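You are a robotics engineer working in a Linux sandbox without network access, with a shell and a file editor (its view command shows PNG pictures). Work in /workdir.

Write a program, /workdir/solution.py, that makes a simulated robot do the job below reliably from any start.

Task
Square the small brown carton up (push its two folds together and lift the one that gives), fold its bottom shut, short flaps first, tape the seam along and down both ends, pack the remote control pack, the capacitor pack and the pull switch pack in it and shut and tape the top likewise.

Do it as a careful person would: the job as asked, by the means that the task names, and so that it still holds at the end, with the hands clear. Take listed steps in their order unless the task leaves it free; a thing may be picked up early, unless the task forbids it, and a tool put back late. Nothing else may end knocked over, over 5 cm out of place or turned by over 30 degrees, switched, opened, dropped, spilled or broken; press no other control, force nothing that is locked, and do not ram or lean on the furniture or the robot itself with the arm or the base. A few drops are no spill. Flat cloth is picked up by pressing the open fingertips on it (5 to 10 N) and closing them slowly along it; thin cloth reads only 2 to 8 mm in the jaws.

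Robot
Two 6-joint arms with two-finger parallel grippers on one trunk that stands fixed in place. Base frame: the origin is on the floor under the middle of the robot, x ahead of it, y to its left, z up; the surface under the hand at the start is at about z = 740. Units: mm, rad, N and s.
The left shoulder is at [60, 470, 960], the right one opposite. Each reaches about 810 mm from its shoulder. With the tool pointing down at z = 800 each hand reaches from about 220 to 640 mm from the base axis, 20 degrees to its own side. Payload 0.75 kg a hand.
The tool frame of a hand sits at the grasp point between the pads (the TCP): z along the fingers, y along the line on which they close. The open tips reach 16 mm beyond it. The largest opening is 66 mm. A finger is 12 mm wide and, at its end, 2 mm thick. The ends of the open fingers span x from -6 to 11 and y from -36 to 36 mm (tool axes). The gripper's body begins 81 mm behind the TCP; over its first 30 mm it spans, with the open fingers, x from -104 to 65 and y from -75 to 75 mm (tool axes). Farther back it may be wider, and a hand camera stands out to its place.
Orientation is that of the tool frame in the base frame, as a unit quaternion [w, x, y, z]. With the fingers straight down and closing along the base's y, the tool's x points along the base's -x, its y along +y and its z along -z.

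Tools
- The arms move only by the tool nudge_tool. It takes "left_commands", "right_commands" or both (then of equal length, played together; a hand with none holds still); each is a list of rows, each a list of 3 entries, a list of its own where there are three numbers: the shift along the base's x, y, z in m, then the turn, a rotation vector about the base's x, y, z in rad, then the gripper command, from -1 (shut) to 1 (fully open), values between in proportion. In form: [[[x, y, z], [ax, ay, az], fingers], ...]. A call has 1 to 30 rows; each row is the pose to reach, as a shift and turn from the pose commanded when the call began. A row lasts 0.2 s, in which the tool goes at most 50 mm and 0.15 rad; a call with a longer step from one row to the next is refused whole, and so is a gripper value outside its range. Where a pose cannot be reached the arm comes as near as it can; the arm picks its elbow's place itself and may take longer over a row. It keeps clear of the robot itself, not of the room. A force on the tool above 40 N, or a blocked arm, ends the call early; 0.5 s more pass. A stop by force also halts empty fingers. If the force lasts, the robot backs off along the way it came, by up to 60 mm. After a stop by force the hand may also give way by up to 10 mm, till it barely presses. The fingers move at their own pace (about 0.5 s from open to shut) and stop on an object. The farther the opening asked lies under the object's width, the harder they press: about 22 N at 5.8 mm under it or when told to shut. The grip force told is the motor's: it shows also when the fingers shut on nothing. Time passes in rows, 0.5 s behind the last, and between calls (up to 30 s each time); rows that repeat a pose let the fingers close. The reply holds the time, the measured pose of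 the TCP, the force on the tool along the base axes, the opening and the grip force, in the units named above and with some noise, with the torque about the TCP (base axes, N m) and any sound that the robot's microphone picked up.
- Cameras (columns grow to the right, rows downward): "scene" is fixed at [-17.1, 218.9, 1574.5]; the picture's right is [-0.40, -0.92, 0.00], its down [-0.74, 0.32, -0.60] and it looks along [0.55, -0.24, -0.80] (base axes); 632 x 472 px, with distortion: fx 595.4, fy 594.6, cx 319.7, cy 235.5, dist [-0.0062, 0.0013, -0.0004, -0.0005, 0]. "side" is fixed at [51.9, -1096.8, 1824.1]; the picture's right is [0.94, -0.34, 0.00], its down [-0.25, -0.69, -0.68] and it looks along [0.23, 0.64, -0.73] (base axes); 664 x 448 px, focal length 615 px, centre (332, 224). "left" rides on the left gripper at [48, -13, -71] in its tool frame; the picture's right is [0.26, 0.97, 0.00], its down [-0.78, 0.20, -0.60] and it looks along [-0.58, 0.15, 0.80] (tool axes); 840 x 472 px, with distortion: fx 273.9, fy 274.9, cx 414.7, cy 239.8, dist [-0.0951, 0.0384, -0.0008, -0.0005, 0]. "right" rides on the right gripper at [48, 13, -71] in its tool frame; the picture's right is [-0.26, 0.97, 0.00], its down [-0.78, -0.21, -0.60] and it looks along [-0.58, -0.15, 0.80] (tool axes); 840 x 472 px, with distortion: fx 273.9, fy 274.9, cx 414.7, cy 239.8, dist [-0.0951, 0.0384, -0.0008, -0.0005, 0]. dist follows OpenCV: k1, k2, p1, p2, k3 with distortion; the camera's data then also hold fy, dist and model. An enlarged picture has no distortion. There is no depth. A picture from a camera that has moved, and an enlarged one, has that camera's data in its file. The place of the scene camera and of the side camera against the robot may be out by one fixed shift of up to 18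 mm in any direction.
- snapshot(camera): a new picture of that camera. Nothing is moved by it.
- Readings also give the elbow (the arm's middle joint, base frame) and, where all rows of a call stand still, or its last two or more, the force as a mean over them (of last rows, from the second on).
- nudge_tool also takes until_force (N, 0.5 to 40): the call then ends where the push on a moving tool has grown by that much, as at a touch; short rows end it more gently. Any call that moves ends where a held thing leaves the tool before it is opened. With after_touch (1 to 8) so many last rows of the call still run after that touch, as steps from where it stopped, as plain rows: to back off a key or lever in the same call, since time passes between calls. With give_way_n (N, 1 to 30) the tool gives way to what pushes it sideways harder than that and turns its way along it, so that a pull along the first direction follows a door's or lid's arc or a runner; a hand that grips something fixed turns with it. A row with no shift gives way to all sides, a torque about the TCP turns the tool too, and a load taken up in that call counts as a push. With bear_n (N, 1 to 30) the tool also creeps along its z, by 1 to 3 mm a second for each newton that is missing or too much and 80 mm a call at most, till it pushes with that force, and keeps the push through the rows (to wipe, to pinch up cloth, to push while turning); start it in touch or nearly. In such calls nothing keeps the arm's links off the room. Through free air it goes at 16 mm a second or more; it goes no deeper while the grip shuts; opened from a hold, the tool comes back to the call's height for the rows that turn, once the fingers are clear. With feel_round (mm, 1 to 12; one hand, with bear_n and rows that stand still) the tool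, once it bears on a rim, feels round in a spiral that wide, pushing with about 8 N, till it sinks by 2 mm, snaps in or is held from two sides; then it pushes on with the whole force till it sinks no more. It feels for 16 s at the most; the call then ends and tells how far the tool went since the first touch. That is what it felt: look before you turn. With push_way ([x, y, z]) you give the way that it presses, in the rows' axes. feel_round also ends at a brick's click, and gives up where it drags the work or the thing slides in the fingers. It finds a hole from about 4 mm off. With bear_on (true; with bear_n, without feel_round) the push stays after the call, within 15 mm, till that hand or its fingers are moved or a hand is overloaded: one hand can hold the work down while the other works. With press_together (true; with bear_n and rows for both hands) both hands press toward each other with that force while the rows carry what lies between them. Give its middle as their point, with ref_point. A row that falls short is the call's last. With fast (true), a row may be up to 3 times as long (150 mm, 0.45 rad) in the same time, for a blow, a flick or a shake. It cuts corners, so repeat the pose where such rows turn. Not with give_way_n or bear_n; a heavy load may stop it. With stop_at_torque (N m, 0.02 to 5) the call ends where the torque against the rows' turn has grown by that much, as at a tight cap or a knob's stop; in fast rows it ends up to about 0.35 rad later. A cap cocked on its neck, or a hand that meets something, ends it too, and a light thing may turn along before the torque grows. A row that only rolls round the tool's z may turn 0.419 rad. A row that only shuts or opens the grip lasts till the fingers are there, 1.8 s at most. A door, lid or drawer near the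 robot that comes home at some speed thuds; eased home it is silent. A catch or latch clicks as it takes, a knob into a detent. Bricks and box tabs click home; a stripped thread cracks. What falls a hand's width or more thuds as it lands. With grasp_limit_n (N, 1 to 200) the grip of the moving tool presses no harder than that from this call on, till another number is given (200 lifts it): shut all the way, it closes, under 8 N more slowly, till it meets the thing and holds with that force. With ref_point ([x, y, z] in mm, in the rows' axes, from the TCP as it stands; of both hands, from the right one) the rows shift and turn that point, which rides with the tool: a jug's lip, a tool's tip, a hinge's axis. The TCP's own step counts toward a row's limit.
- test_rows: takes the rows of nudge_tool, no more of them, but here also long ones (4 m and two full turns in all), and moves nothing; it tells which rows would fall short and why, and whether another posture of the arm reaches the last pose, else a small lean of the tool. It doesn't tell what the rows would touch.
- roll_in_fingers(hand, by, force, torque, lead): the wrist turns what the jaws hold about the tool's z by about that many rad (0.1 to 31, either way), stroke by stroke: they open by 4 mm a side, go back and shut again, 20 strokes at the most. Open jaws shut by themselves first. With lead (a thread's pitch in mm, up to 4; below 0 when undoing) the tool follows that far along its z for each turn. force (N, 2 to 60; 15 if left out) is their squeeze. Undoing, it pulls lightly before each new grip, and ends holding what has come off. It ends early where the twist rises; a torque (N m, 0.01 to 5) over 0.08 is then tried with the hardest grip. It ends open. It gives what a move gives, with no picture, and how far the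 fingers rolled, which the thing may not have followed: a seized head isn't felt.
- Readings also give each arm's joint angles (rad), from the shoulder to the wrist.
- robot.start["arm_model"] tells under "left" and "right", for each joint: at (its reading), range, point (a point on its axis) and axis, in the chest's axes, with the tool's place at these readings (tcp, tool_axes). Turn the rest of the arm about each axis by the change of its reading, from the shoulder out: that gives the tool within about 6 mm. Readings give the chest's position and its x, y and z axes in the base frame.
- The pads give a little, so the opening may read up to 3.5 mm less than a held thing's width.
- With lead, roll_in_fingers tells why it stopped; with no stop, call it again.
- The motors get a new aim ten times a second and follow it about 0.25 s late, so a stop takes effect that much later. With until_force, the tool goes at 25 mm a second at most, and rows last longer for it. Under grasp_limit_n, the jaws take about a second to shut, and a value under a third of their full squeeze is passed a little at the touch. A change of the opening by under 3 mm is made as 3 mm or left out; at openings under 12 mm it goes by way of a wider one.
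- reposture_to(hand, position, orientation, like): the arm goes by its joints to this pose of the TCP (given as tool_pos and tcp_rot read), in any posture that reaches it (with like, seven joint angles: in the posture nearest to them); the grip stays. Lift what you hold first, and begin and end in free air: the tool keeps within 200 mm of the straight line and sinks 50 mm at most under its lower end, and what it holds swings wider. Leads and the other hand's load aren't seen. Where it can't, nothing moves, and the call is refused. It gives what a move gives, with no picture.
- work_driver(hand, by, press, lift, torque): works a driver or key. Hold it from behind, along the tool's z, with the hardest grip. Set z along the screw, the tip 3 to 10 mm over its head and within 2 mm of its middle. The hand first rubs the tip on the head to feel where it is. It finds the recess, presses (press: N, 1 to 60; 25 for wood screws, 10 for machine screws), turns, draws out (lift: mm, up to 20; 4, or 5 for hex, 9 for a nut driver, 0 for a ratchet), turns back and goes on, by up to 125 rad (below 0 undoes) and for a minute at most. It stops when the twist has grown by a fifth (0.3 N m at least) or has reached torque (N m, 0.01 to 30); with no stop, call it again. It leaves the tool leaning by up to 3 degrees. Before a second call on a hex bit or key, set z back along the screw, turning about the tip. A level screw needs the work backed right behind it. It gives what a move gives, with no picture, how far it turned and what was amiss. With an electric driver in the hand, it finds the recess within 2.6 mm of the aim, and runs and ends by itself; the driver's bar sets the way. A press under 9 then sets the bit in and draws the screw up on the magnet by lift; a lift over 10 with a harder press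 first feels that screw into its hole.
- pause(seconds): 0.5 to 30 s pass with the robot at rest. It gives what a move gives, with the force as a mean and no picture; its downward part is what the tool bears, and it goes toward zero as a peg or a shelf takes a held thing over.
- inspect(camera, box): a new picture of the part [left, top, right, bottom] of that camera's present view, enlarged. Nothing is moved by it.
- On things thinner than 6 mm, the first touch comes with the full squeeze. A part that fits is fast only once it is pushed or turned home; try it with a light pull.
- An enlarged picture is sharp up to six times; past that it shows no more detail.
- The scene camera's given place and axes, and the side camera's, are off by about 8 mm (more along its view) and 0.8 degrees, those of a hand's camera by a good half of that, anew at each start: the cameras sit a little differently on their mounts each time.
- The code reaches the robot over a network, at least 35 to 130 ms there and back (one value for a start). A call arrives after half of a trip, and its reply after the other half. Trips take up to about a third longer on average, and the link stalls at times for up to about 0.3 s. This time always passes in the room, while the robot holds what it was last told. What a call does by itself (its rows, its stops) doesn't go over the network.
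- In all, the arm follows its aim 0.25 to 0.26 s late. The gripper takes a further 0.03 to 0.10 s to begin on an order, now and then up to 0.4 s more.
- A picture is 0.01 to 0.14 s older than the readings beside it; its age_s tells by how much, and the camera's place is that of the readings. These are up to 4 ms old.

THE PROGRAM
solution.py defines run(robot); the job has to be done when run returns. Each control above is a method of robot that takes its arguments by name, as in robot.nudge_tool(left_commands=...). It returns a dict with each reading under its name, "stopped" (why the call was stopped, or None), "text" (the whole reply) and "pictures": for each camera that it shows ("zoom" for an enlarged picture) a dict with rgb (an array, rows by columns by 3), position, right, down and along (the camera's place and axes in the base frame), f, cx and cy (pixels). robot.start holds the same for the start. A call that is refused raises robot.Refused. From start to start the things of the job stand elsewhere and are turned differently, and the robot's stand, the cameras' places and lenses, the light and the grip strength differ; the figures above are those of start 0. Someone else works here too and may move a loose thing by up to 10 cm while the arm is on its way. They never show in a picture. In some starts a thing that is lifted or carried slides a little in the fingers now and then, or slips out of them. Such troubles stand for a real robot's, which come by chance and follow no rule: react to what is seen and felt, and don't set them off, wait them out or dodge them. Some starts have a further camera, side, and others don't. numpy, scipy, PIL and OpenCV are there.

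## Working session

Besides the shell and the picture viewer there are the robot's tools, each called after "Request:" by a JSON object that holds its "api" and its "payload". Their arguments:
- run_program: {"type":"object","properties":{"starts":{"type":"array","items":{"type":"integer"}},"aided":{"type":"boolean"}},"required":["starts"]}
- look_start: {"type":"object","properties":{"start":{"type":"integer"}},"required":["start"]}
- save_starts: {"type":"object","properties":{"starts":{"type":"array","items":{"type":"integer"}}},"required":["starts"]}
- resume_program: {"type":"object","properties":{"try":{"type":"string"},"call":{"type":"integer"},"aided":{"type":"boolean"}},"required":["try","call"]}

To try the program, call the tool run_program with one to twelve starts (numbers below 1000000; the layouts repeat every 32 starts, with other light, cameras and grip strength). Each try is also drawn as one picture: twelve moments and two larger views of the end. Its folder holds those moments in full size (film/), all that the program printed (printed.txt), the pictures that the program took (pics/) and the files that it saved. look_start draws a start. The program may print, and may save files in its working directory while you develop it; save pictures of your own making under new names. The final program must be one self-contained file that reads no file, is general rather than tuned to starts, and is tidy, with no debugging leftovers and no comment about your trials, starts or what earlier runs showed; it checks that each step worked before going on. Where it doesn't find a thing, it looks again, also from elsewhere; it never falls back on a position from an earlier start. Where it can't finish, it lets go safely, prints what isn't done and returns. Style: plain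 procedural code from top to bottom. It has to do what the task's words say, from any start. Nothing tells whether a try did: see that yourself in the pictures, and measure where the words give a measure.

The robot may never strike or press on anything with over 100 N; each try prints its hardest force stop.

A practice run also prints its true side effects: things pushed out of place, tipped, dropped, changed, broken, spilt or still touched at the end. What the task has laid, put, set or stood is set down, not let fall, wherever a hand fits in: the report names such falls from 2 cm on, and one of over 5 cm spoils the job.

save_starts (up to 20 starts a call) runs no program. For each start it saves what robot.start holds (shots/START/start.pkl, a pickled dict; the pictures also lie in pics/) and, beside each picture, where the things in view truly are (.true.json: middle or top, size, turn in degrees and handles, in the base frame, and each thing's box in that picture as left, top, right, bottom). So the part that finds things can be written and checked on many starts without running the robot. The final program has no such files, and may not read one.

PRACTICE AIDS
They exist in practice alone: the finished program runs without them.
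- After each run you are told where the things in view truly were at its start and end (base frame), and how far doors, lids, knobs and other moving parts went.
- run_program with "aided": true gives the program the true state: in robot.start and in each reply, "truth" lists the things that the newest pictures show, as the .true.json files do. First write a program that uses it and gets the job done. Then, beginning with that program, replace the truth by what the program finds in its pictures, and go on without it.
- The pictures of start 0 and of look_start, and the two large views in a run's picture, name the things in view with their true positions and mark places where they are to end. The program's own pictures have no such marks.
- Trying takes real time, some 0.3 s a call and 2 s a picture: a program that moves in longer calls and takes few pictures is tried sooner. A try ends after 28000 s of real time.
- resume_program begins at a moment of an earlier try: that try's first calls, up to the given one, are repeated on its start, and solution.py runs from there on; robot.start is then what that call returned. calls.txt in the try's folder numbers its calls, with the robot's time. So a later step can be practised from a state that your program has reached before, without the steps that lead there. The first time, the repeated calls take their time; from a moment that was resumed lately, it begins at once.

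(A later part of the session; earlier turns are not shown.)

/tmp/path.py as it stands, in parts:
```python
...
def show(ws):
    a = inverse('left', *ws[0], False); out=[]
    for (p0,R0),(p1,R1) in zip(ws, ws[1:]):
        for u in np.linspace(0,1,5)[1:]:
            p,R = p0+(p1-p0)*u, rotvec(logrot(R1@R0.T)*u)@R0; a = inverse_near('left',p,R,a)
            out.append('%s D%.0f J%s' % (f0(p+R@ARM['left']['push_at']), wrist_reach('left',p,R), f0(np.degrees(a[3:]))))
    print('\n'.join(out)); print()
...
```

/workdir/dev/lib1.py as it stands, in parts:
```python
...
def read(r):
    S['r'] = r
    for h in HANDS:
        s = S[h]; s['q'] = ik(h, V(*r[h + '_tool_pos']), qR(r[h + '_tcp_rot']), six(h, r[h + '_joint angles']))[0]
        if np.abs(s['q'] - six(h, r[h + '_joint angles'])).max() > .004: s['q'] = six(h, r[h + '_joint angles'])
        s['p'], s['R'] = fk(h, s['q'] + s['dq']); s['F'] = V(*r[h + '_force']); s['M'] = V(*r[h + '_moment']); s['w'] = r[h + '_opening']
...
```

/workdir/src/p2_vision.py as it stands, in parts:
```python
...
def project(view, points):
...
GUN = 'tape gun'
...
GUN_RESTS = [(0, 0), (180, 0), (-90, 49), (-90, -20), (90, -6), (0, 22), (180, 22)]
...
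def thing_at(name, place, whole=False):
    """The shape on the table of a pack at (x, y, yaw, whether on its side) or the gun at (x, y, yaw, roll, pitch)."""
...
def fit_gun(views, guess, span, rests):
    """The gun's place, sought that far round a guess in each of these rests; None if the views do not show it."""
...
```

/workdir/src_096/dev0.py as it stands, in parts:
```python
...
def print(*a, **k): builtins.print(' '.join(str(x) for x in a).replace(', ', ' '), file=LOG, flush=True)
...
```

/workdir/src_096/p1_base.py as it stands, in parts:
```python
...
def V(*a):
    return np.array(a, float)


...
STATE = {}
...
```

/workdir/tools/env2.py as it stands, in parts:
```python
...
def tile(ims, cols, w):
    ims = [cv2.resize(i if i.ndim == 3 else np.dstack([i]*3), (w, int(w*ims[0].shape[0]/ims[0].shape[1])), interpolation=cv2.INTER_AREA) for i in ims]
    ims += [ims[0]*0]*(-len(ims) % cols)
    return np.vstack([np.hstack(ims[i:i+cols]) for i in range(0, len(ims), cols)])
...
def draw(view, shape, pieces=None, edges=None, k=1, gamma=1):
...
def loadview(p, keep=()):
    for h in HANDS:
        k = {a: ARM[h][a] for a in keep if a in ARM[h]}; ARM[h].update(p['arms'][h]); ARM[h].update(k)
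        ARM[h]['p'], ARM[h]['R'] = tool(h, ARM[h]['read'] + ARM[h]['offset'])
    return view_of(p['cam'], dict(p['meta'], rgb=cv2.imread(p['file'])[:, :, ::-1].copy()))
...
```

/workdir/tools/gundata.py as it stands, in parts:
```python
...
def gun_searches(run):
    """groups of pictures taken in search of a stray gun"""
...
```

```bash
cd /workdir; cat src/p4_tape.py
```

```text
# ---------------------------------------------------------------- the tape gun

ROLLER = V(139.5, -47.5, 0)    # in the gun's axes
GUN_WEIGHT = 3.4
STAND = blocks(((-26, 0, 735), 0, (200, 600, 98)))
HELD_GUN = blocks(((-90, -16.5, 0), 0, (63, 10, 15)), *[((35, 9, 0), by, (53.8, 7.1, 24)) for by in range(0, 180, 15)])


def gun_in_hand(swung, grasp):
    """The gun's middle and axes in the tool's axes, hanging by that angle from a grasp point on its handle."""
    axes = np.array([[cosd(swung), 0, sind(swung)], [0, -1, 0], [sind(swung), 0, -cosd(swung)]]).T
    return -axes @ grasp, axes


def carry_gun(middle, axes):
    STATE['gun'] = middle, axes
    ARM['left'].update(push_at=middle + axes @ ROLLER, load=GUN_WEIGHT, load_at=middle + axes @ V(25, 0, -5))


def gun_pose(roller, way, forward_by):
    """The left hand's pose with the roller at a point, the nose down and the handle leaning along `way`."""
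    middle, axes = STATE['gun']
    nose, axle = -Z * cosd(forward_by) - way * sind(forward_by), np.cross(Z, way)
    gun = np.column_stack([nose, np.cross(axle, nose), axle])
    R = gun @ axes.T
    return roller - gun @ ROLLER - R @ middle, R


def gun_grasp(place, up=0):
    nose = heading(place[2])
    side = np.cross(Z, nose)
    return V(*place[:2], TABLE + 23 + up) - nose * 43 - side * 16.5, frame(-Z, -side)


def held_gun_outline(view, shape):
    """The handle's and the roll's outline, and the near rim of the roll's face."""
    block, local, _ = outline(view, shape, 10)
    rim = [[heading(a + by) * r + (125, 25.5, 24) for by, r in ((-5, 54), (5, 54), (0, 53))]
           for a in range(120, 225, 10)]
    return np.r_[block, [0] * len(rim)], np.vstack([local, rim]), np.arange(len(block) + len(rim)) < len(block)


def see_gun_in_hand():
    """Finds how the gun hangs in the left hand: how far swung, where gripped, how twisted and pried."""
    def hanging(x):
        middle, axes = gun_in_hand(x[0], V(x[1], -17, x[2]))
        askew = rotvec(axes @ np.radians([x[3], 0, x[4]]))
        return askew @ middle, askew @ axes

    def model(x, view):
        middle, axes = hanging(x)
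        return moved(HELD_GUN, arm['R'] @ axes, O, arm['p'] + arm['R'] @ middle)

    def fit(guess):
        return refine([view], model, V(*guess, 0), V(.8, 6, 4, 1.5, .3), V(1, -1, 0), (24, 12, 6, 3), held_gun_outline)
    arm, view = ARM['left'], dict(snapshot('left'), hidden=False)
    guesses = (48, -52, -13, -1), (48, -40, -10, -1), (48, -62, -15, -1), (41, -50, 10, -1), (48, -50, -12, -8)
    x, met, _ = max(map(fit, guesses), key=lambda result: result[1])
    if met < .3 or x[2] > 3:
        raise RuntimeError('the tape gun does not hang in the hand as it should')
    carry_gun(*hanging(x))


def take_gun():
    """Takes the gun by its handle, lightly at first, so that it swings nose down against the hand."""
    for attempt in range(4):
        place = find_thing(GUN, STATE['things'][GUN], 130, ['left'])
        if place[3]:
            STATE['gun_astray'] = True
            break
        swing('left', *gun_grasp(place, 150), .6)
        go('left', gun_grasp(place, 70))
        settle('left')
        seen = fit_gun([snapshot('left')], place, 20, 0, [0])
        if seen is None or norm(seen - place) > 8:
            shift('left', Z * 150)
            continue
        go('left', gun_grasp(seen), step=12)
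        settle('left')
        set_grip('left', -1, 2, grasp_limit_n=13)
        if not 12 < ARM['left']['opening'] < 29:
            set_grip('left', .6)
            shift('left', Z * 200)
            continue
        STATE.setdefault('gun_home', seen)
        STATE['gun'] = gun_in_hand(0, V(-42, -16.5, -7))
        shift('left', Z * 135, step=12)
        set_grip('left', -1, 3, grasp_limit_n=200)
        shift('left', Z * 100, step=20)
        see_gun_in_hand()
        go('left', gun_pose(V(400, 330, 900), Y, 0), by_joints=True)
        return
    raise RuntimeError('the tape gun could not be taken')


def put_gun_back():
    """Sets the gun's nose on the table where it lay and lowers the handle about it."""
    def handle(angle, up=0):
        return nose_tip + Z * up + turn(np.cross(Z, nose), angle) @ (Z * 21 - nose * 195), R
    place = STATE['gun_home']
    nose, R = heading(place[2]), gun_grasp(place)[1]
    nose_tip = gun_grasp(place, -22)[0] + nose * 190
    arm, beside = ARM['left'], gun_pose(V(400, 330, 930), Y, 0)
    roller = arm['aim_p'] + arm['aim_R'] @ arm['push_at']
    if roller[1] < 290:
        clear = STATE['carton']['middle'][2] + 145
        go('left', (*drawn_in('left', arm['aim_p'] + Z * max(0, clear - roller[2]), arm['aim_R']), None, O), step=15)
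        go('left', gun_pose(V(370, 280, max(clear, 930)), Y, 0), by_joints=True)
    go('left', (*beside, None, O), by_joints=True)
    go('left', handle(45, 60), by_joints=True)
    go('left', handle(45, 10), step=12)
    ARM['left'].update(push_at=O, load=1.5)
    go('left', handle(45), handle(39), handle(29), step=8, grasp_limit_n=13)
    ARM['left'].update(load=0)
    go('left', handle(20), handle(10), handle(0), step=8, dwell=1)
    set_grip('left', .5, 2, grasp_limit_n=200)
    del STATE['gun']
    STATE['things'][GUN] = place.copy()
    shift('left', Z * 150)


def gun_is_home():
    """Whether the gun lies where it belongs; one that has slipped from the hand is sought."""
    if STATE.get('gun_astray'):
        place, home = find_thing(GUN, STATE['things'][GUN], 220), STATE['gun_home']
        STATE['gun_astray'] = place[3] or norm(place[:2] - home[:2]) > 35 or abs(wrap(place[2] - home[2])) > 18
    return not STATE.get('gun_astray')


def handle_end(place, behind, roll, by, aside=0, raised=0, up=0):
    """A grasp across the handle, `behind` the gun's middle, with the handle raised about the nose by an angle.

    The hand leans `by` toward the nose and `aside` across it. If the handle stands up, it comes along it.
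    """
    middle, axes = gun_frame(place)
    nose, length = axes[:, 0], behind + 150
    if place[3] == HANDLE_UP:
        return middle + axes @ V(-behind, -16.5, 0), axes @ rz(aside) @ ry(90 + by) @ rz(roll)
    point = middle + axes @ V(150, -16.5, 0) + Z * (up - 8 - 17 * sind(raised))
    return point + length * (Z * sind(raised) - nose * cosd(raised)), turn(nose, aside) @ lean(nose, by, roll)


def slide_gun(place, others):
    """Slides the gun out into the open under a fingertip; one that is on edge is laid over to its roomier side."""
    def room_to_fall(side):
        points = np.vstack([top, middle + V((-150, -16, 0), (-90, -16, 0), ROLLER) @ axes.T])
        fallen = points + (side - Z) * (points[:, 2:] - TABLE) + (side + Z) * 29
        return min(clearance(fallen, others), fallen[0, 0] - STATE['edge'], 20) - 5 * side @ axes[:, 2]

    def merit(R):
        poses = [(point - R @ TIP, R) for point in (tip, tip + way, tip + Z * 60)]
        if not all(within_reach('left', *pose) for pose in poses):
            return -np.inf
        return min(20, *[clearance(hand_points(*pose, -1), [*others, handle]) for pose in poses]) - 30 * R[2, 2]
    middle, axes = gun_frame(place)
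    handle, top = moved(blocks(GUN_HANDLE), axes, O, middle), middle + axes @ V(35, 9, 0) + Z * 53
    if place[3] > ROLLED_OVER:
        way = max((axes[:, 2], -axes[:, 2]), key=room_to_fall) * 70
        tip = top + way / 7
    else:
        way = np.r_[np.clip((320, 340) - place[:2], -80, 80), 0]
        tip = middle + axes[:, 0] * 20 + Z * (26 + 4 * place[3])
    R = max((lean(heading(to), by) for to, by in grid(range(0, 360, 30), (0, 15, 30))), key=merit)
    p = tip - R @ TIP
    swing('left', *drawn_in('left', p + Z * 170, R), -1)
    go('left', (p + Z * 15,))
    settle('left')
    expect()
    go('left', (p,), (p, None, None, -Z * 10), step=5, dwell=1)
    go('left', (p + way, None, None, unit(way) * 4 - Z * 10), step=10, dwell=1)
    go('left', (*drawn_in('left', p + way + Z * 170, R), None, O))


def fetch_gun(carton, attempt):
    """Raises a gun that is amiss by its handle's end, lightly gripped so that it hangs, and lays it down at home.

    It goes down with its nose trailing, for the roller would run off sideways under a push.
    """
    def raising(grasp, by, up=0):
        if place[3] == HANDLE_UP:
            (p, R), about, lifted = handle_end(place, *grasp), middle + axes @ ROLLER, turn(axes[:, 2], by / 2)
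            return drawn_in('left', about + lifted @ (p - about) + Z * up, lifted @ R)
        return drawn_in('left', *handle_end(place, *grasp[:2], by / 3, 0, by, up))

    def trailing(grasp, by, up=4):
        beyond, up = home + np.r_[heading(home[2]) * 1.3 * by, 0], up + 9 * (place[3] > 0)
        roll = grasp[1] + 180 * (place[3] == ROLLED_OVER)
        return drawn_in('left', *handle_end(beyond, grasp[0] + by / 2, roll, .65 * by, 0, by, up))

    def merit(grasp):
        p, R = handle_end(place, *grasp)
        way = [(p, R), (p - R[:, 2] * 60, R), raising(grasp, 75, 60)]
        way += [stage(grasp, by) for stage in (raising, trailing) for by in range(0, 76, 15)]
        if place[3] > HANDLE_UP or not all(within_reach('left', *pose) for pose in way):
            return -np.inf
        room = min(clearance(hand_points(p - R[:, 2] * back, R, .3), others) for back in (0, 40, 80))
        return min(room, 14) - (abs(grasp[0] - 100) + abs(grasp[2]) + 2 * abs(grasp[3])) / 12
    place, home = STATE['things'][GUN], STATE['gun_home']
    middle, axes = gun_frame(place)
    others = obstacles(GUN) + [carton['shape'], STAND]
    grasp = max(grid((85, 100, 115), (0, 180), (-30, -15, 0, 15), (-28, -14, 0, 14, 28)), key=merit)
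    if merit(grasp) < 2 or attempt % 4 == 3:
        slide_gun(place, others)
        return
    p, R = handle_end(place, *grasp)
    swing('left', *drawn_in('left', V(*p[:2], max(p[2] + 70, 930)) - R[:, 2] * 70, R), .3)
    go('left', (p - R[:, 2] * 60,))
    settle('left')
    go('left', (p,), step=12)
    settle('left')
    set_grip('left', -1, 2, grasp_limit_n=13)
    expect()
    if not 12 < ARM['left']['opening'] < 34:
        raise RuntimeError('the fingers missed the tape gun')
    ARM['left'].update(load=GUN_WEIGHT / 2, load_at=O)
    go('left', (p + Z * 25,), *[raising(grasp, by) for by in range(15, 76, 15)], step=15, by_joints=True)
    ARM['left'].update(load=GUN_WEIGHT)
    go('left', raising(grasp, 75, 60), step=15, grasp_limit_n=200)
    go('left', trailing(grasp, 70, 30), step=20, by_joints=True)
    ARM['left'].update(load=GUN_WEIGHT / 4)
    STATE['things'][GUN] = home.copy()
    go('left', *[trailing(grasp, by) for by in range(70, -1, -10)], step=12, dwell=1, by_joints=True)
    ARM['left'].update(load=0)
    set_grip('left', .3, 2)
    shift('left', Z * 150)


def pressing_pose(carton, along, across, up, press=0, forward=0, turned=38, by=25):
    """The open right hand over the carton's top."""
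    R = lean(rz(turned) @ carton['along'], by, 180)
    tip = carton['middle'] + carton['along'] * along + carton['across'] * across + Z * (57 + up)
    return tip - R @ TIP, R, 1, carton['along'] * forward - Z * press


def roller_pose(seam, along, up, forward_by, push=0, press=0):
    """The left hand's waypoint with the roller at a place in the carton's axes, set right by what was found amiss.

    It allows for the soft wrist, which lets the roller drift aside, and for the arm's reach.
    """
    drift = np.interp(along, (-126, -100, 60, 100, 125), (np.interp(up, (4, 50, 82), (0, -3.5, -6)), -4, -3.5, -.5, .5))
    point = seam['middle'] + rz(seam['yaw']) @ (V(along, -drift, up) + seam['amiss'])
    while forward_by > 60 and not within_reach('left', *gun_pose(point - Z * 3, seam['along'], forward_by)):
        forward_by -= 1
    return (*gun_pose(point, seam['along'], forward_by), None, seam['along'] * push - Z * press)


def roller_place(seam):
    return (ARM['left']['p'] + ARM['left']['R'] @ ARM['left']['push_at'] - seam['middle']) @ rz(seam['yaw'])


def roll(seam, *stations, step=8, dwell=0):
    go('left', *[roller_pose(seam, *station) for station in stations], step=step, dwell=dwell)


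def tape_near_end(seam, held):
    """Rolls the tape up the near end. It rips where it is laid; if it doesn't, the roller tries a little aside."""
    def against(*stations, step=8):
        both(*[(roller_pose(seam, along, up, 0, push), holding_pose(held, 0, 20, max(0, push - 1.5)))
               for along, up, push in stations], step=step, dwell=1)
    amiss, aside, low = seam['amiss'], seam['amiss'][1], 13 if seam['kind'][1] else 6
    roll(seam, (-145, low, 0), step=20)
    settle('left')
    for push, more in ((6, 0), (7, 8), (7, -8), (9, 0)):
        STATE['heard'], amiss[:2] = '', (0, aside + more)
        against((-140, low, 0), (-128, low, 0), (-126, low, 5))
        amiss[0] = np.clip(roller_place(seam)[0] + 126, -10, 12)
        against((-126, low, push), (-126, 28, push), (-126, 50, push), step=6)
        if 'rip' in STATE['heard']:
            against((-126, 70, 5), (-125, 82, 3))
            amiss[0] = 0
            return
        against((-142, 45, 0), (-142, low, 0), step=12)
    raise RuntimeError('the tape did not stick')


def tape_along(seam, held):
    """Rolls the tape along the seam; the right hand makes way and then presses down behind the roller."""
    roll(seam, (-108, 80, 3, 1), (-102, 68, 4, 1, 5), (-85, 66, 4, 2, 7))
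    if roller_place(seam)[0] < -92:
        roll(seam, (-95, 82, 4, 1), (-85, 68, 4, 1, 5), (-75, 66, 4, 2, 7))
    if roller_place(seam)[0] < -92:
        raise RuntimeError('the roller did not get onto the flaps')
    go('right', holding_pose(held, 25), pressing_pose(seam, 80, -120, 90, turned=25, by=42), step=15)
    roll(seam, (-40, 66, 12, 2, 6), (0, 66, 15, 2, 6), (40, 66, 20, 2, 6), (75, 66, 30, 2, 6))
    go('right', pressing_pose(seam, 60, -140, 90, turned=25, by=42), pressing_pose(seam, -70, -120, 60, by=30),
       *[pressing_pose(seam, -80, -20, up, press) for up, press in ((25, 0), (0, 0), (0, 20))], step=20)


def tape_far_end(seam):
    """Rolls on till the roller drops over the edge, then down the far end, and tips the blade onto the tape.

    The gun lies nearly level for it, so that the wall does not pry it out of the fingers.
    """
    def against(up, forward_by, push, press=0, step=4):
        seam['amiss'][0] = roller_place(seam)[0] - 125
        both((roller_pose(seam, 125, up, forward_by, -push, press), pressing_pose(seam, -80, -20, 0, 20, .8 * push)),
             step=step, dwell=1)
    level = 81 if seam['kind'][1] else 86
    roll(seam, (84, 66, 50, 2, 6), (92, 64, level, 2, 5), dwell=1)
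    top = roller_place(seam)[2]
    for along in range(104, 141, 6):
        roll(seam, (along, top, level, 0, 4.5 if along < 108 else 3), step=4, dwell=1)
        if roller_place(seam)[2] < top - 6:
            break
    roll(seam, (roller_place(seam)[0] + 5, 48, level, 0, 2), step=4, dwell=1)
    for up, push in ((45, 3), (36, 4.5), (24, 5), (12, 5)):
        against(up, level, push, 1.5)
        seam['amiss'][1] -= .4
    STATE['heard'] = ''
    for forward_by in (55, 44, 38, 32, 26):
        if 'snap' not in STATE['heard']:
            against(16, forward_by, 5, step=8)


def run_tape(carton, held, aside):
    """Rolls the tape up the near end, along the seam and down the far end, and cuts it there.

    `held` is the carton as it stood when the right hand took over its flaps.
    """
    seam = dict(carton, amiss=V(0, aside, 0))
    way = gun_pose(V(295, 200, carton['middle'][2] + 100), heading(55), 0), roller_pose(seam, -130, 100, 3)
    go('left', *[drawn_in('left', *pose[:2]) for pose in (*way, roller_pose(seam, -150, 65, 3))])
    see_gun_in_hand()
    tape_near_end(seam, held)
    tape_along(seam, held)
    tape_far_end(seam)
    roll(seam, (165, 30, 30), (175, 80, 30), step=15)
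    go('right', pressing_pose(carton, -80, -20, 0), pressing_pose(carton, -80, -20, 25), step=12)
    withdraw(60, 50)


def is_taped(carton):
    """Whether the flaps are shut and the tape runs along the seam and down both ends."""
    if carton['flaps'].min() < 70:
        return False
    c, t = carton['middle'], carton['along']
    views = [look_from(h, V(*(c + SIDE[h] * (t * 250 + carton['across'] * 80))[:2], 1070).clip(230 * X - 999 * Y),
                       c + SIDE[h] * t * 80, Z) for h in HANDS]
    seam = taped_points(sum(views, []), carton, c + Z * 54 + np.linspace(-100, 100, 11)[:, None] * t)
    ends = [taped_points(view, carton, c + SIDE[h] * t * 113.5 + V(40, 30, 22, 10)[:, None] * Z)
            for h, view in zip(HANDS, views) if view]
    return len(ends) == 2 and seam.sum() >= 9 and np.all(ends)


# ---------------------------------------------------------------- packing

# For each pack: its place in the carton (along, across) and how hard it may be gripped.
PACKING = {'remote control pack': (25, -32, 14), 'capacitor pack': (60, 33, 11), 'pull switch pack': (-37, 33, 11)}


def pack_grasp(name, place, h, by, outward, skew, off):
    """A grasp across a pack, `off` from its middle, the hand leaning `by` along it and `outward` across it."""
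    toward = heading(place[2] % 180)
    askew = rz(SIDE[h] * skew) @ toward
    R = turn(askew, -outward) @ lean(-SIDE[h] * askew, by)
    height = max(size_of(name, place)[2] - 24, 9 + 33 * sind(outward) * cosd(by))
    return V(*place[:2], TABLE + height) + SIDE[h] * toward * off - R @ TIP, R


def pack_release(name, carton, h, off):
    along, across, _ = PACKING[name]
    t = -SIDE[h] * carton['along']
    R = turn(carton['along'], 12 * np.sign(across)) @ lean(t, 22)
    return carton['middle'] + t * (along - off - 6) + carton['across'] * across + Z * .75 * (PACKS[name][2] - 38), R


def best_grasp(name, carton):
    """The merit and the figures of the grasp on a pack that is best within reach and clear of all else."""
    others, options = obstacles(name) + [carton['shape']], []
    offs = {'remote control pack': (10, 22, 34), 'capacitor pack': (12,), 'pull switch pack': (-20,)}[name]
    for h in HANDS if name == 'remote control pack' else ('right',):
        for by, outward, skew, off in grid((22, 30, 37), (0, 7, 13), (0, 12), offs):
            p, R = pack_grasp(name, STATE['things'][name], h, by, outward, skew, off)
            reach = max(wrist_reach(h, *pose) for pose in ((p, R), (p + Z * 60, R), pack_release(name, carton, h, off)))
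            options.append((12 - max(0, reach - 572) / 2 - (by + 2 * outward + skew + off - offs[0] - 22) / 10,
                            h, by, outward, skew, off))
    best = (-np.inf,)
    for merit, *grasp in sorted(options, reverse=True):
        if merit > best[0]:
            p, R = pack_grasp(name, STATE['things'][name], *grasp)
            room = min(clearance(hand_points(p + d, R), others) for d in (O, Z * 30, Z * 60, R @ Z * -35, R @ Z * -80))
            best = max(best, (merit - max(0, 12 - room), *grasp))
    return best


def packing_place(name, carton):
    """Where the carton, its long flaps spread, leaves most room to take a pack; where it stands, if that will do."""
    def merit(place):
        spread = carton_at(*place, 90, (-77, 0, -77, 0), *carton['kind'])
        return best_grasp(name, spread)[0] - 2 * (not is_at(carton, place)) - norm(place[:2] - (335, 10)) / 60
    xs = [max(x, STATE['edge'] + 70) for x in (300, 330)]
    return max([*grid(xs, np.arange(-50, 71, 30), [90]), V(*carton['fit'][:2], 90)], key=merit)


def is_packed(name, carton):
    """Whether a pack is in the carton. One that is neither there nor known on the table is sought."""
    if name in STATE['things']:
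        return False
    for aside in (-60, -130):
        views = look_from('right', V(carton['middle'][0], carton['middle'][1] + aside, 1120), carton['middle'], Z + Y)
        if any(shows_pack(view, carton, name) for view in views):
            return True
    place = find_thing(name, V(*STATE['last_held'][:2], 90, 0), 170)
    if np.all(np.abs((V(*place[:2], 0) - carton['middle']) @ rz(carton['yaw']))[:2] < (LONG / 2, WIDE / 2)):
        del STATE['things'][name]
    return name not in STATE['things']


def pack(name, carton):
    """Takes a pack from the table and sets it into the carton."""
    _, h, *grasp = best_grasp(name, carton)
    place = STATE['things'][name]
    p, R = pack_grasp(name, place, h, *grasp)
    above = drawn_in(h, p + Z * 170 - R[:, 2] * 70, R)
    swing(h, *above, 1)
    go(h, (p - R[:, 2] * 80,))
    settle(h)
    seen = fit_pack(name, [snapshot(h)], place, 20, (0, 1))
    if seen is None or norm(seen - place) > 14:
        go(h, above)
        park(h)
        seen = find_thing(name, place, 130)
        if norm(seen - place) > 8 or seen[3] != place[3]:
            return
        swing(h, *above, 1)
    STATE['things'][name], width = seen, size_of(name, seen)[1]
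    p, R = pack_grasp(name, seen, h, *grasp)
    go(h, (p - R[:, 2] * 45, R))
    settle(h)
    for back in (12, 0):
        go(h, (p - R[:, 2] * back,), step=12)
        if ARM[h]['force'][2] > 10:
            raise RuntimeError('the fingers came down on the ' + name)
    settle(h)
    set_grip(h, -1, 2, grasp_limit_n=PACKING[name][2])
    if abs(ARM[h]['opening'] - width) > 8:
        raise RuntimeError('the fingers missed the ' + name)
    del STATE['things'][name]
    STATE['pack'] = h, p, R, width
    q, Q = pack_release(name, carton, h, grasp[3])
    shift(h, Z * 60, step=12)
    go(h, drawn_in(h, V(p[0] - 30, p[1] + SIDE[h] * 10, 965), R), drawn_in(h, q + Z * 185, Q), (q + Z * 70,), step=22)
    settle(h)
    expect(carton)
    go(h, (q,), step=10)
    let_go_of_pack()
    go(h, (q + Z * 70,), drawn_in(h, q + Z * 165, Q), step=20)


def let_go_of_pack():
    h, _, _, width = STATE.pop('pack')
    STATE['last_held'] = ARM[h]['p']
    set_grip(h, (width + 7) / 33 - 1, 2)
```

```bash
cd /workdir; cat src/p5_job.py; cat src/dev1.py; cat src/x5.py; cat tools/evalgun.py tools/gundata.py
```

```text
# ---------------------------------------------------------------- the job

def free_hands():
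    """Lets go of the carton, puts back what the hands carry and takes them up and away."""
    def rise(h, to):
        p, R = ARM[h]['aim_p'], ARM[h]['aim_R']
        away = V(0, SIDE[h] * 40, np.clip(to - p[2], 0, 220))
        go(h, drawn_in(h, p - R[:, 2] * 25, R), drawn_in(h, p + away, R), step=15)
    for h in HANDS:
        hold_still(h)
    if 'gun' in STATE and ARM['left']['opening'] < 8:
        STATE['things'][GUN], STATE['gun_astray'] = V(*ARM['left']['p'][:2], 0, 0), True
        ARM['left'].update(push_at=O, load=0)
        del STATE['gun']
    if 'pack' in STATE:
        h, p, R, width = STATE['pack']
        if ARM[h]['opening'] > width - 10:
            rise(h, 980)
            go(h, drawn_in(h, V(*p[:2], 965), R), (p + Z * 60,), (p,), step=12)
        let_go_of_pack()
    for h in HANDS:
        if h == 'right' or 'gun' not in STATE:
            if ARM[h]['opening'] > 1 or ARM[h]['p'][2] > TABLE + 100:
                set_grip(h, min(1, (ARM[h]['opening'] + 20) / 33 - 1))
        rise(h, 1060)
    if 'gun' in STATE:
        put_gun_back()


def back_off():
    """Frees the hands after a trouble, even if more troubles come on the way."""
    for attempt in range(3):
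        try:
            return free_hands()
        except STATE['troubles'] as trouble:
            print('While freeing the hands: %s' % trouble)
            expect()
    raise RuntimeError('could not free the hands')


def work_till(done, act, what, tries=4):
    """Acts on the carton, looking at it after each attempt, till `done` holds for it."""
    for attempt in range(tries):
        carton = see_carton()
        if done(carton):
            return
        try:
            act(carton, attempt)
        except STATE['troubles'] as trouble:
            print('While trying to %s: %s' % (what, trouble))
            expect()
            back_off()
    if not done(see_carton()):
        raise RuntimeError('could not ' + what)


def bring_to(place, means, within=15, turned=6):
    work_till(lambda carton: is_at(carton, place, within, turned), lambda carton, attempt: means(carton, place),
              'move the carton')


def square_up():
    place = V(*roomiest(opening_points()), 90)
    bring_to(place + V(0, OPENING_SHIFT, 0), slide_flat, 12, 5)
    work_till(lambda carton: abs(carton['square'] - 90) < 12, open_carton, 'square the carton up', 6)


def stand_on_end():
    def tip_up(carton, attempt):
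        quarter_turn(carton, 0, 90, 0, 0, 20, carton_at(*carton['fit'][:4], standing=True))
    work_till(lambda carton: carton['kind'][0], tip_up, 'stand the carton on end')


def tidy_gun():
    work_till(lambda carton: gun_is_home(), fetch_gun, 'put the tape gun back', 9)


def shut_and_tape():
    def tape(carton, attempt):
        tidy_gun()
        carton = see_carton()
        if not is_at(carton, place, 14, 5):
            shove(carton, place)
            carton = see_carton()
        fold_long_flaps(carton)
        shut = see_carton(['left'])
        expect(altered(shut, slice(4, 8), 90), altered(shut, LONG_FLAPS, 50))
        take_gun()
        run_tape(shut, carton, (0, -4, 4)[attempt % 3])
        put_gun_back()
    place = taping_place(see_carton())
    bring_to(place, drag, 10, 3.5)
    work_till(lambda carton: carton['fit'][SHORT_FLAPS].min() > 77, fold_short_flaps, 'fold the short flaps')
    work_till(is_taped, tape, 'tape the seam', 6)
    tidy_gun()


def turn_over():
    def tip_over(carton, attempt):
        x, y, yaw, square = carton['fit'][:4]
        if carton['kind'][0]:
            quarter_turn(carton, 90, 0, 90, 0, 20, carton_at(x, y, yaw, square, (90,) * 4))
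        else:
            quarter_turn(carton, 0, -90, 90, 30, 25, carton_at(x, y, yaw, 180 - square, standing=True, other_end=90))
    bring_to(V(*roomiest(turning_points()), 90), shove, 15, 7)
    work_till(lambda carton: carton['kind'] == (True, 90), tip_over, 'turn the carton over', 6)


def pack_all():
    def spread(carton, attempt):
        place = V(362, np.clip(carton['fit'][1], -40, 40), 90)
        if is_at(carton, place, 12):
            spread_long_flaps(carton)
        else:
            drag(carton, place)

    def pack_it(carton, attempt):
        if attempt > 1:
            find_thing(name, STATE['things'][name], 130)
        place = packing_place(name, carton)
        if is_at(carton, place):
            pack(name, carton)
        else:
            drag(carton, place)
    work_till(lambda carton: carton['fit'][LONG_FLAPS].max() < -62, spread, 'spread the long flaps', 6)
    for name in PACKS:
        work_till(lambda carton: is_packed(name, carton), pack_it, 'pack the ' + name, 9)


JOB = [('square the carton up', square_up), ('stand it on end', stand_on_end),
       ('shut and tape its bottom', shut_and_tape), ('turn it over', turn_over),
       ('pack the three packs', pack_all), ('shut and tape its top', shut_and_tape)]


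def run(robot):
    begin(robot)
    STATE['troubles'] = RuntimeError, ValueError, robot.Refused
    for h in HANDS:
        view_of(h, robot.start['pictures'][h])
    left_to_do = list(JOB)
    try:
        if not any(survey() for _ in range(3)):
            raise RuntimeError('the flat carton is not to be seen')
        while left_to_do:
            left_to_do[0][1]()
            del left_to_do[0]
    except Exception as trouble:
        print('Stopped: %s. Not done: %s.' % (trouble, ', '.join(what for what, _ in left_to_do)))
    for attempt in range(2):
        try:
            if left_to_do or attempt:
                back_off()
            for h in HANDS:
                park(h)
            return
        except STATE['troubles'] as trouble:
            print('While taking the hands away: %s' % trouble)
# ---- dev: truth logs, marks at each step, truth as a fallback for vision
def _c(n): return V(*DEV['T'][n]['centre'])
def true_carton(T=None, seen=None, gauge=None):
    T = T or DEV['T']; c = lambda n: V(*T[n]['centre'])
    try: a, b, f, k = c('c left wall'), c('c right wall'), c('c'), c('c back wall')
    except KeyError: return None
    mid = (a + b + f + k) / 4; t = a - b; t *= np.sign(t[1] + .3*t[0]); yaw = np.degrees(np.arctan2(t[1], t[0])); v = k - f
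    w = V(*T['c left wall']['axis']); standing = abs(w[2]) > .7
    if standing: sq = (np.degrees(np.arctan2(v[1], v[0])) - yaw) % 180
    else: sq = np.degrees(np.arctan2(abs(v[2]), -np.sign(v[2]) * v @ unit(t)))
    if not standing and abs(v[2]) < 20: sq = T['c left wall']['now']
    up = Z if standing else -np.cross(unit(t), Z); ends = {}
    for e in ('top', 'bottom'):
        fl = {n: T[n] for n in T if n.startswith('c ') and n.endswith(e)}
        ends[bool((np.mean([V(*x['pivot']) for x in fl.values()], 0) - mid) @ up > 0)] = fl
    if len(ends) < 2: return None
    other = np.mean([x['now'] for x in ends[False].values()])
    m = carton_at(*mid[:2], yaw, sq, (0,)*4, standing, 90 if other > 45 else 0); hinge = m['shape'][0][0::3]
    flaps = [0]*4
    for n, x in ends[True].items(): flaps[norm(hinge - c({'left': 'c left wall', 'right': 'c right wall', 'front': 'c', 'back': 'c back wall'}[n.split()[1]]), axis=1).argmin()] = x['now']
    g = DEV.get('gauge', O) if gauge is None else gauge
    out = carton_like(m, np.r_[mid[:2] + g[:2], yaw + g[2], sq, flaps]); out['dz'] = mid[2] - m['middle'][2]; out['other'] = [round(x['now']) for x in ends[False].values()]
    return out
def true_thing(name):
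    t = DEV['T'].get('red tape gun' if name == GUN else name)
    return None if t is None else np.r_[V(*t['centre'][:2], t['yaw']) + DEV.get('gauge', O), 0]
def true_gun():
    t = DEV['T']['red tape gun']; s = ARM['left']; c = V(*t['centre']); d = V(*t['handles'][0]) - c
    R0 = s['R'] @ gun_in_hand(40, O)[1]
    def res(w):
        R = rotvec(w) @ R0
        return np.r_[R @ V(-93.6, -16.5, 0) - d, 2*(np.degrees(np.arccos(np.clip(R[2, 2], -1, 1))) - t['tilt']), 80*np.cross(R[:, 0], heading(t['yaw']))[2], .5*w]
    R = rotvec(least_squares(res, V(.01, .01, .01)).x) @ R0
    return s['R'].T @ (c + DEV.get('gauge', O) * (1, 1, 0) - s['p']), s['R'].T @ R
def gun_words(m, g): return 'beta %.0f pry %.1f lean %.1f tcp %s roller %s' % (np.degrees(np.arctan2(g[2, 0], -g[2, 2])), np.degrees(np.arcsin(g[1, 0])), np.degrees(np.arcsin(g[1, 2])), f1(-g.T @ m), f0(m + g @ ROLLER))
_survey = survey
def survey():
    ok = _survey()
    if ok and DEV['T']:
        t = true_carton(gauge=O) or STATE['carton']; DEV['gauge'] = STATE['carton']['fit'][:3] - t['fit'][:3]
        print('survey', f0(STATE['carton']['fit'][:3]), 'gauge', f1(DEV['gauge']), 'edge', STATE['edge'], *[f0(wrap(p - true_thing(n), 180)) for n, p in STATE['things'].items() if true_thing(n) is not None])
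    return ok
_see_carton, _fit_carton = see_carton, fit_carton
TRUST = False
def fit_carton(views, guesses):
    c, met = _fit_carton(views, guesses); DEV['met'] = met
    if met <= .6: print('    poor look', f0(c['fit']), round(met, 2))
    return c, met
def see_carton(hands=HANDS):
    new = bool(STATE['guesses']); DEV['tag'] = 'carton'; c = _see_carton(hands); DEV['tag'] = None
    if new:
        t = true_carton() if DEV['T'] else None
        print('    carton', f0(c['fit']), 'm%.2f' % DEV['met'], *(['| off', f0(c['fit'] - t['fit']), 'dz', round(t['dz'])] if t and (np.any(np.abs(c['fit'] - t['fit']) > V(5, 5, 3, 4, 9, 9, 9, 9)) or abs(t['dz']) > 4) else []))
    return c
_see_gun = see_gun_in_hand
def see_gun_in_hand():
    DEV['tag'] = 'gun'; _see_gun(); DEV['tag'] = None
    m, g = STATE['gun']; t = true_gun() if 'red tape gun' in DEV['seen'] else None
    print('    gun', round(np.degrees(np.arctan2(g[2, 0], -g[2, 2]))), f0(-g.T @ m), *(['off', f0((m + g @ ROLLER - t[0] - t[1] @ ROLLER) @ g)] if t else []))
_taped_points = taped_points
def taped_points(views, carton, points):
    r = _taped_points(views, carton, points)
    if len(points) > 5: print('    seam', r.sum())
    else: print('    end', '+-'[int((points[0] - carton['middle']) @ carton['along'] < 0)], ''.join('.#'[int(x)] for x in _taped_points(views, carton, points[0] + (7 - np.arange(14) * 5)[:, None] * Z)))
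    return r
_shows_pack = shows_pack
def shows_pack(view, carton, name):
    r = _shows_pack(view, carton, name); t = DEV['T'].get(name)
    print('    in carton', r, *([f0((V(*t['centre']) - carton['middle']) @ rz(carton['yaw']))] if t else [])); return r
TRACE = open('trace.txt', 'w'); _call1 = call
def call(name, **k):
    import sys
    r = _call1(name, **k); f = sys._getframe(1); where = ''
    while f and not where:
        if f.f_code.co_name == DEV.get('step') or f.f_code.co_name.startswith('tape_'): where = '%s+%d' % (f.f_code.co_name[:12], f.f_lineno - f.f_code.co_firstlineno)
        f = f.f_back
    if where and name != 'snapshot':
        t = true_carton() if DEV['T'] else None; s = '%d %d %s' % (DEV['n'], DEV['clock'], where)
        for h in HANDS:
            if h + '_commands' in k or k.get('hand') == h or name == 'pause': s += ' %s%s F%s w%.0f' % (h[0], f0(ARM[h]['p']), f0(ARM[h]['force']), ARM[h]['opening'])
        if t: s += ' c%s z%d' % (f0(t['fit']), round(t['middle'][2] + t['dz']))
        if 'gun' in STATE and 'red tape gun' in DEV['seen'] and t:
            m, g = true_gun(); s += ' rol%s b%.0f' % (f0((ARM['left']['p'] + ARM['left']['R'] @ (m + g @ ROLLER) - t['middle']) @ rz(t['yaw'])), np.degrees(np.arctan2(g[2, 0], -g[2, 2])))
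            P = lambda p, R: f0((p + R @ ARM['left']['push_at'] - t['middle']) @ rz(t['yaw']))
            s += ' pry%.1f mod%s aim%s' % (np.degrees(np.arcsin(g[1, 0])), P(ARM['left']['p'], ARM['left']['R']), P(ARM['left']['aim_p'], ARM['left']['aim_R']))
        if DEV.get('step') == 'fetch_gun' and 'red tape gun' in DEV['seen']: g = DEV['T']['red tape gun']; s += ' GUN%s y%d t%d' % (f0(g['centre']), g['yaw'], g['tilt'])
        s += ' '.join(l[6:] for l in r['text'].split('\n') if l.startswith('heard'))
        builtins.print(s.replace(', ', ' '), file=TRACE, flush=True)
    return r
def _wrap(name):
    f = globals()[name]
    def g(*a, **k):
        DEV['k'] = DEV.get('k', 0) + 1; n = '%02d' % DEV['k']
        pickle.dump((ARM, {k: v for k, v in STATE.items() if k not in ('robot', 'troubles')}, {k: v for k, v in DEV.items() if k != 'pics'}), open(n + '.pkl', 'wb'))
        print(n, name, 'call', DEV['n'], 't', round(DEV['clock']), *[f0(x) if isinstance(x, np.ndarray) else x for x in a if isinstance(x, (np.ndarray, str, int))])
        DEV['step'] = name
        try: return f(*a, **k)
        finally: dump()
    globals()[name] = g
for _n in 'slide_flat open_carton quarter_turn shove drag fold_short_flaps spread_long_flaps fold_long_flaps take_gun run_tape put_gun_back fetch_gun pack back_off'.split(): _wrap(_n)
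_run = run
def run_from(robot, f, first, last=6, before=None):
    resume(robot, f); STATE['troubles'] = RuntimeError, robot.Refused; DEV['k'] -= 1
    try:
        if before: before()
        for what, step in JOB[first:last]: step()
    except STATE['troubles'] as e: print('Stopped:', e); back_off()
    for h in HANDS: park(h)
_find_thing = find_thing
def find_thing(name, *a, **k):
    try: r = _find_thing(name, *a, **k)
    except RuntimeError: r = None
    t = DEV['T'].get('red tape gun' if name == GUN else name)
    if t and (r is None or name != GUN or STATE.get('gun_astray') or r[3]): print('    found', name[:4], None if r is None else f0(r), 'true', f0(t['centre']), round(t['yaw']), 't%d' % t.get('tilt', 0))
    if r is None: raise RuntimeError('the %s is not to be seen' % name)
    return r
def run(robot):
    import traceback
    try: main(robot)
    except Exception: print(traceback.format_exc())
    print('END call', DEV['n'], 't', round(DEV['clock']), 'real', round(time.time() - DEV['t0'])); dump()
def main(robot): _run(robot)
def drops(count, seed):
    rng = np.random.default_rng(seed)
    for i in range(count):
        try:
            take_gun()
            ways = [(V(400, 330, 900), 90), (V(370, 280, 1010), 90), (V(320, 235, 950), 65), (V(400, 330, 930), 90)]
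            a, b = rng.choice(4, 2, replace=False); u = rng.uniform(.2, .8)
            P = [gun_pose(ways[a][0] + (ways[b][0] - ways[a][0]) * x, heading(ways[a][1] + (ways[b][1] - ways[a][1]) * x), 0) for x in (0, u, 1)]
            go('left', drawn_in('left', *P[0]), by_joints=True)
            print('DROP', i, f0(P[1][0]))
            go('left', drawn_in('left', *P[1]), (*drawn_in('left', *P[2]), .2), by_joints=True, step=20)
            set_grip('left', -1, 2)
        except STATE['troubles'] as e: print('  drop:', str(e)[:60])
        expect(); back_off()
        tidy_gun()
        t = DEV['T']['red tape gun']; print('  HOME off', f0(V(*t['centre'][:2], t['yaw']) - STATE['gun_home'][:3]), 'call', DEV['n'])
def main(robot):
    JOB[3:] = [('drops', lambda: drops(7, int(abs(STATE['gun_home'][0]) * 100)))]
    _run(robot)
exec(open('/workdir/tools/gundata.py').read())
import time
LAST = []
_fo = fit_outline
def fit_outline(*a, **k):
    r = _fo(*a, **k); LAST.append(r); return r
for run in sys.argv[1:] or RUNS:
    for g in gun_searches(run):
        STATE.update(g[-1]['state']); t = g[-1]['T']['red tape gun']; guess = STATE['things'][GUN]
        views = [loadview(p) for p in g]; LAST.clear(); t0 = time.time()
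        place = fit_gun(views, guess, 220, GUN_RESTS)
        gauge = g[-1]['gauge'] * (1, 1, 0); rows = []
        for p, met in LAST:
            m, ax = gun_frame(p); c = gun_colouring(views, p, O[None])[0]
            err = max(norm(m - gauge - t['centre']), norm(m + ax @ V(-93.6, -16.5, 0) - gauge - t['handles'][0]))
            rows.append((met + c - .06 * (tuple(p[3:]) not in GUN_RESTS[:5]), met, c, err, p))
        rows.sort(key=lambda r: -r[0]); b = rows[0]; wrong = [r for r in rows if r[3] > 25]
        print(run[4:], g[-1]['n'], len(g), 'rest', true_rest(t), 't%d' % t['tilt'], '| %.2f met %.2f col %.2f err %3.0f' % b[:4], f0(b[4][3:]), '| wrong %.2f' % (wrong[0][0] if wrong else 0), 'NONE' if place is None else 'BAD' if b[3] > 12 else '', '%.0fs' % (time.time() - t0), flush=True)
exec(open('/workdir/tools/env2.py').read())
def true_rest(g):
    t, z, hz = g['tilt'], g['centre'][2], g['handles'][0][2]
    if t < 8: return 0
    if t > 170: return 1
    if abs(t - 90) < 6: return 2 if z > 815 else 3 if abs(z - 789) < 2.5 else 4
    return -1
def gun_searches(run):
    """groups of pictures taken in search of a stray gun"""
    out = []
    for p in runpics(run):
        if p['tag'] or not p['state'].get('gun_astray') or 'gun' in p['state']: continue
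        if p['step'] not in ('back_off', 'fetch_gun'): continue
        g = p['state']['things'][GUN]
        if abs(p['meta']['position'][2] - 1070) < 22: continue
        if out and p['n'] - out[-1][-1]['n'] <= 4 and np.all(out[-1][-1]['state']['things'][GUN] == g): out[-1].append(p)
        else: out.append([p])
    return [g for g in out if len(g) > 1]
RUNS = ['096_start10', '096_start13', '096_start2', '096_start21', '095_start98', '095_start110', '092_start53', '092_start38', '091_start74']
```

```bash
cd /workdir; cat tools/env2.py; time python3 tools/evalgun.py 096_start10 096_start2 2>&1 | tail -50
```

```text
import os, sys, pickle, glob, json
os.chdir('/workdir')
for _f in sorted(glob.glob('/workdir/src/p[0-9]_*.py')): exec(compile(open(_f).read(), _f, 'exec'))
np.set_printoptions(precision=2, suppress=True, linewidth=200)
def short(n): return n.replace('small brown carton', 'c').replace(' flap', '')
def shot(s):
    d = pickle.load(open(f'/workdir/shots/{s}/start.pkl', 'rb')); T = {}
    for f in glob.glob(f'/workdir/shots/{s}/pics/*.true.json'):
        for t in json.load(open(f))['things']: T[short(t['name'])] = t
    return d, T
def show(im, name='a'): cv2.imwrite(f'/workdir/view/{name}.png', np.ascontiguousarray(im[:, :, ::-1] if im.ndim == 3 else im))
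def tile(ims, cols, w):
    ims = [cv2.resize(i if i.ndim == 3 else np.dstack([i]*3), (w, int(w*ims[0].shape[0]/ims[0].shape[1])), interpolation=cv2.INTER_AREA) for i in ims]
    ims += [ims[0]*0]*(-len(ims) % cols)
    return np.vstack([np.hstack(ims[i:i+cols]) for i in range(0, len(ims), cols)])
class Fake:
    def __init__(s, d): s.start = d
def setarms(d):
    STATE.clear(); STATE.update(heard='')
    for arm in ARM.values():
        arm.clear(); arm.update(offset=np.zeros(6), holds=[], grip=1.0, push_at=O, load=0.0, load_at=O)
    take_readings(d)
    for h in HANDS: set_aim(h, ARM[h]['read'])
def draw(view, shape, pieces=None, edges=None, k=1, gamma=1):
    im = (255*(view['rgb']/255.)**gamma).astype(np.uint8); im[view['hidden']] = im[view['hidden']]//2 + np.uint8([0,0,70])
    im = cv2.resize(im, None, fx=k, fy=k, interpolation=cv2.INTER_CUBIC)
    if shape is not None:
        if pieces is None: pieces = outline(view, shape)
        a, b, n = piece_pixels(view, shape, pieces); q = lambda p: tuple(int(v) for v in np.clip((p*k+(k-1)/2)*16, -1e5, 1e5))
        for s, e, o in zip(a, b, pieces[2]): cv2.line(im, q(s), q(s*.3+e*.7), (0,0,255) if o else (0,200,0), 1, cv2.LINE_AA, 4)
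        if edges:
            for p in edges['pixel']: cv2.circle(im, q(p), 24, (255,0,255), -1, cv2.LINE_AA, 4)
    return im
def runpics(run):
    P = pickle.load(open(f'/workdir/runs/{run}/pics.pkl', 'rb')); F = [f for f in sorted(glob.glob(f'/workdir/runs/{run}/pics/*.png'), key=lambda f: int(os.path.basename(f).split('_')[0])) if not os.path.basename(f).startswith('000_')]
    for p, f in zip(P, F): p['file'] = f
    return P
def loadview(p, keep=()):
    for h in HANDS:
        k = {a: ARM[h][a] for a in keep if a in ARM[h]}; ARM[h].update(p['arms'][h]); ARM[h].update(k)
        ARM[h]['p'], ARM[h]['R'] = tool(h, ARM[h]['read'] + ARM[h]['offset'])
    return view_of(p['cam'], dict(p['meta'], rgb=cv2.imread(p['file'])[:, :, ::-1].copy()))
def flat_truth(T):
    if 'c left wall' in T and 'c right wall' in T:
        a, b = V(*T['c left wall']['centre']), V(*T['c right wall']['centre'])
        return V(*((a+b)/2)[:2], np.degrees(np.arctan2(*(a-b)[1::-1])))
    y = T['c inside']['yaw']; return V(*(V(*T['c left wall']['centre']) + heading(y)*110)[:2], y+180)
DEV = {}
_d = open('/workdir/src/dev1.py').read(); exec(_d[:_d.index('_survey = survey')])
def looks(run):
    """groups of carton pictures: (views' records, truth, guesses)"""
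    out = []
    for p in runpics(run):
        if p['tag'] != 'carton': continue
        if out and p['n'] - out[-1][-1]['n'] <= 3 and p['cam'] != out[-1][-1]['cam'] and len(out[-1]) < 2: out[-1].append(p)
        else: out.append([p])
    return out
def truth_of(g): return true_carton(g[-1]['T'], gauge=g[-1]['gauge'] if g[-1]['gauge'] is not None else O)
def views_of(g):
    STATE.update(g[-1]['state']); return [loadview(p) for p in g]
def f0(v): return np.round(np.asarray(v, float)).astype(int).tolist()
def f1(v): return np.round(np.asarray(v, float), 1).tolist()
start10 243 2 rest 3 t90 | 1.47 met 0.67 col 0.80 err   2 [-90, -20] | wrong 0.65  2s
start10 258 2 rest 0 t0 | 1.39 met 0.82 col 0.57 err   3 [0, 0] | wrong 1.12  2s
start10 274 2 rest 0 t0 | 1.35 met 0.67 col 0.68 err   0 [0, 0] | wrong 1.17  2s
start10 301 2 rest 0 t0 | 1.44 met 0.81 col 0.63 err   3 [0, 0] | wrong 0.67  2s
start10 339 2 rest 0 t0 | 1.33 met 0.79 col 0.53 err   3 [0, 0] | wrong 1.22  2s
start10 354 2 rest 0 t0 | 1.54 met 0.76 col 0.78 err   1 [0, 0] | wrong 1.10  2s
start10 386 2 rest 1 t176 | 1.36 met 0.74 col 0.62 err   7 [180, 0] | wrong 0.75  2s
start10 413 2 rest 1 t176 | 1.23 met 0.59 col 0.64 err   6 [180, 0] | wrong 0.84  2s
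start10 429 2 rest 1 t176 | 1.09 met 0.46 col 0.63 err 194 [0, 0] | wrong 1.09 BAD 2s
start10 450 2 rest 1 t176 | 1.37 met 0.66 col 0.71 err   7 [180, 0] | wrong 0.83  2s
start10 473 2 rest 0 t0 | 1.46 met 0.82 col 0.63 err   3 [0, 0] | wrong 0.67  2s
start10 512 2 rest 0 t0 | 1.19 met 0.81 col 0.38 err   3 [0, 0] | wrong 0.80  2s
start10 534 2 rest 0 t0 | 1.42 met 0.79 col 0.63 err   3 [0, 0] | wrong 0.65  2s
start10 568 2 rest 0 t0 | 1.41 met 0.91 col 0.50 err   4 [0, 0] | wrong 0.97  2s
start10 590 2 rest 0 t0 | 1.46 met 0.81 col 0.65 err   3 [0, 0] | wrong 0.74  2s
start10 625 2 rest 0 t0 | 1.53 met 0.94 col 0.59 err   3 [0, 0] | wrong 0.79  2s
start10 650 2 rest 3 t90 | 1.58 met 0.78 col 0.80 err   2 [-90, -20] | wrong 0.99  2s
start10 664 2 rest 3 t90 | 1.68 met 0.77 col 0.90 err   4 [-90, -20] | wrong 0.96  2s
start10 680 2 rest 1 t176 | 1.30 met 0.64 col 0.66 err   6 [180, 0] | wrong 1.29  2s
start10 696 2 rest 1 t176 | 0.57 met 0.21 col 0.35 err 146 [180, 0] | wrong 0.57 NONE 2s
start10 711 2 rest 1 t176 | 1.29 met 0.58 col 0.72 err   6 [180, 0] | wrong 0.88  2s
start10 733 2 rest 0 t0 | 1.46 met 0.82 col 0.64 err   3 [0, 0] | wrong 0.98  2s
start10 767 2 rest 1 t175 | 1.30 met 0.65 col 0.65 err   6 [180, 0] | wrong 0.96  2s
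start10 789 2 rest 0 t0 | 1.44 met 0.81 col 0.63 err   3 [0, 0] | wrong 1.02  2s
start10 827 2 rest 0 t0 | 1.33 met 0.74 col 0.59 err   2 [0, 0] | wrong 1.14  2s
start10 850 2 rest 0 t0 | 1.45 met 0.81 col 0.64 err   3 [0, 0] | wrong 0.65  2s
start2 261 3 rest 2 t90 | 1.15 met 0.42 col 0.74 err  75 [-90, 49] | wrong 1.15 BAD 3s
start2 275 2 rest 2 t90 | 1.36 met 0.52 col 0.84 err  64 [-90, 49] | wrong 1.36 BAD 2s
start2 291 2 rest 2 t90 | 1.20 met 0.35 col 0.86 err  76 [-90, 49] | wrong 1.20 BAD 2s
start2 305 2 rest 2 t90 | 1.36 met 0.47 col 0.89 err  64 [-90, 49] | wrong 1.36 BAD 2s
start2 320 2 rest 2 t90 | 1.44 met 0.58 col 0.86 err  77 [-90, 49] | wrong 1.44 BAD 2s
start2 334 2 rest 2 t90 | 1.34 met 0.49 col 0.85 err  64 [-90, 49] | wrong 1.34 BAD 2s
start2 349 2 rest 2 t90 | 1.24 met 0.45 col 0.85 err  74 [-85, 46] | wrong 1.24 BAD 2s
start2 363 2 rest 2 t90 | 1.32 met 0.50 col 0.88 err  64 [-92, 49] | wrong 1.32 BAD 2s
start2 379 2 rest 2 t90 | 1.29 met 0.38 col 0.91 err  58 [-90, 49] | wrong 1.29 BAD 2s
start2 393 2 rest 2 t90 | 1.26 met 0.42 col 0.85 err  58 [-90, 49] | wrong 1.26 BAD 2s
real	1m15.555s
user	1m14.535s
sys	0m0.635s
```

```bash
cd /workdir; cat > /tmp/vg.py <<'E'
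exec(open('/workdir/tools/gundata.py').read())
ims=[]
for run, ns in (('096_start2',(275,320)),('096_start10',(429,680))):
    for g in gun_searches(run):
        if g[-1]['n'] not in ns: continue
        STATE.update(g[-1]['state']); t = g[-1]['T']['red tape gun']; guess = STATE['things'][GUN]
        views = [loadview(p) for p in g]
        place = fit_gun(views, guess, 220, GUN_RESTS)
        print(run, g[-1]['n'], t['centre'], t['handles'], t['yaw'], t['tilt'], place, guess)
        for v in views[-2:]:
            im = draw(v, thing_at(GUN, place) if place is not None else None, gamma=.7)
            c = project(v, V(*t['centre'])); x, y = int(np.clip(c[0]-170,0,500)), int(np.clip(c[1]-120,0,232))
            ims.append(im[y:y+240, x:x+340])
show(tile(ims, 4, 480))
E
python3 /tmp/vg.py
```

```text
096_start2 275 [351.0, 189.0, 827.0] [[372.0, 145.0, 908.0]] 115.0 90 [369.96 128.2  293.73 -90.    49.  ] [315.77 252.39 122.41   2.  ]
096_start2 320 [351.0, 189.0, 827.0] [[372.0, 145.0, 908.0]] 115.0 90 [376.53 116.67 -64.47 -90.    49.  ] [325.72 235.55 115.67   4.  ]
096_start10 429 [505.0, 344.0, 767.0] [[453.0, 424.0, 761.0]] -47.0 176 [373.66 485.42 134.36   0.     0.  ] [578.25 416.26 -42.38   1.  ]
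096_start10 680 [482.0, 344.0, 767.0] [[388.0, 359.0, 761.0]] 1.0 176 [484.67 346.12   1.   180.     0.  ] [484.58 276.42  -7.37   3.  ]
```

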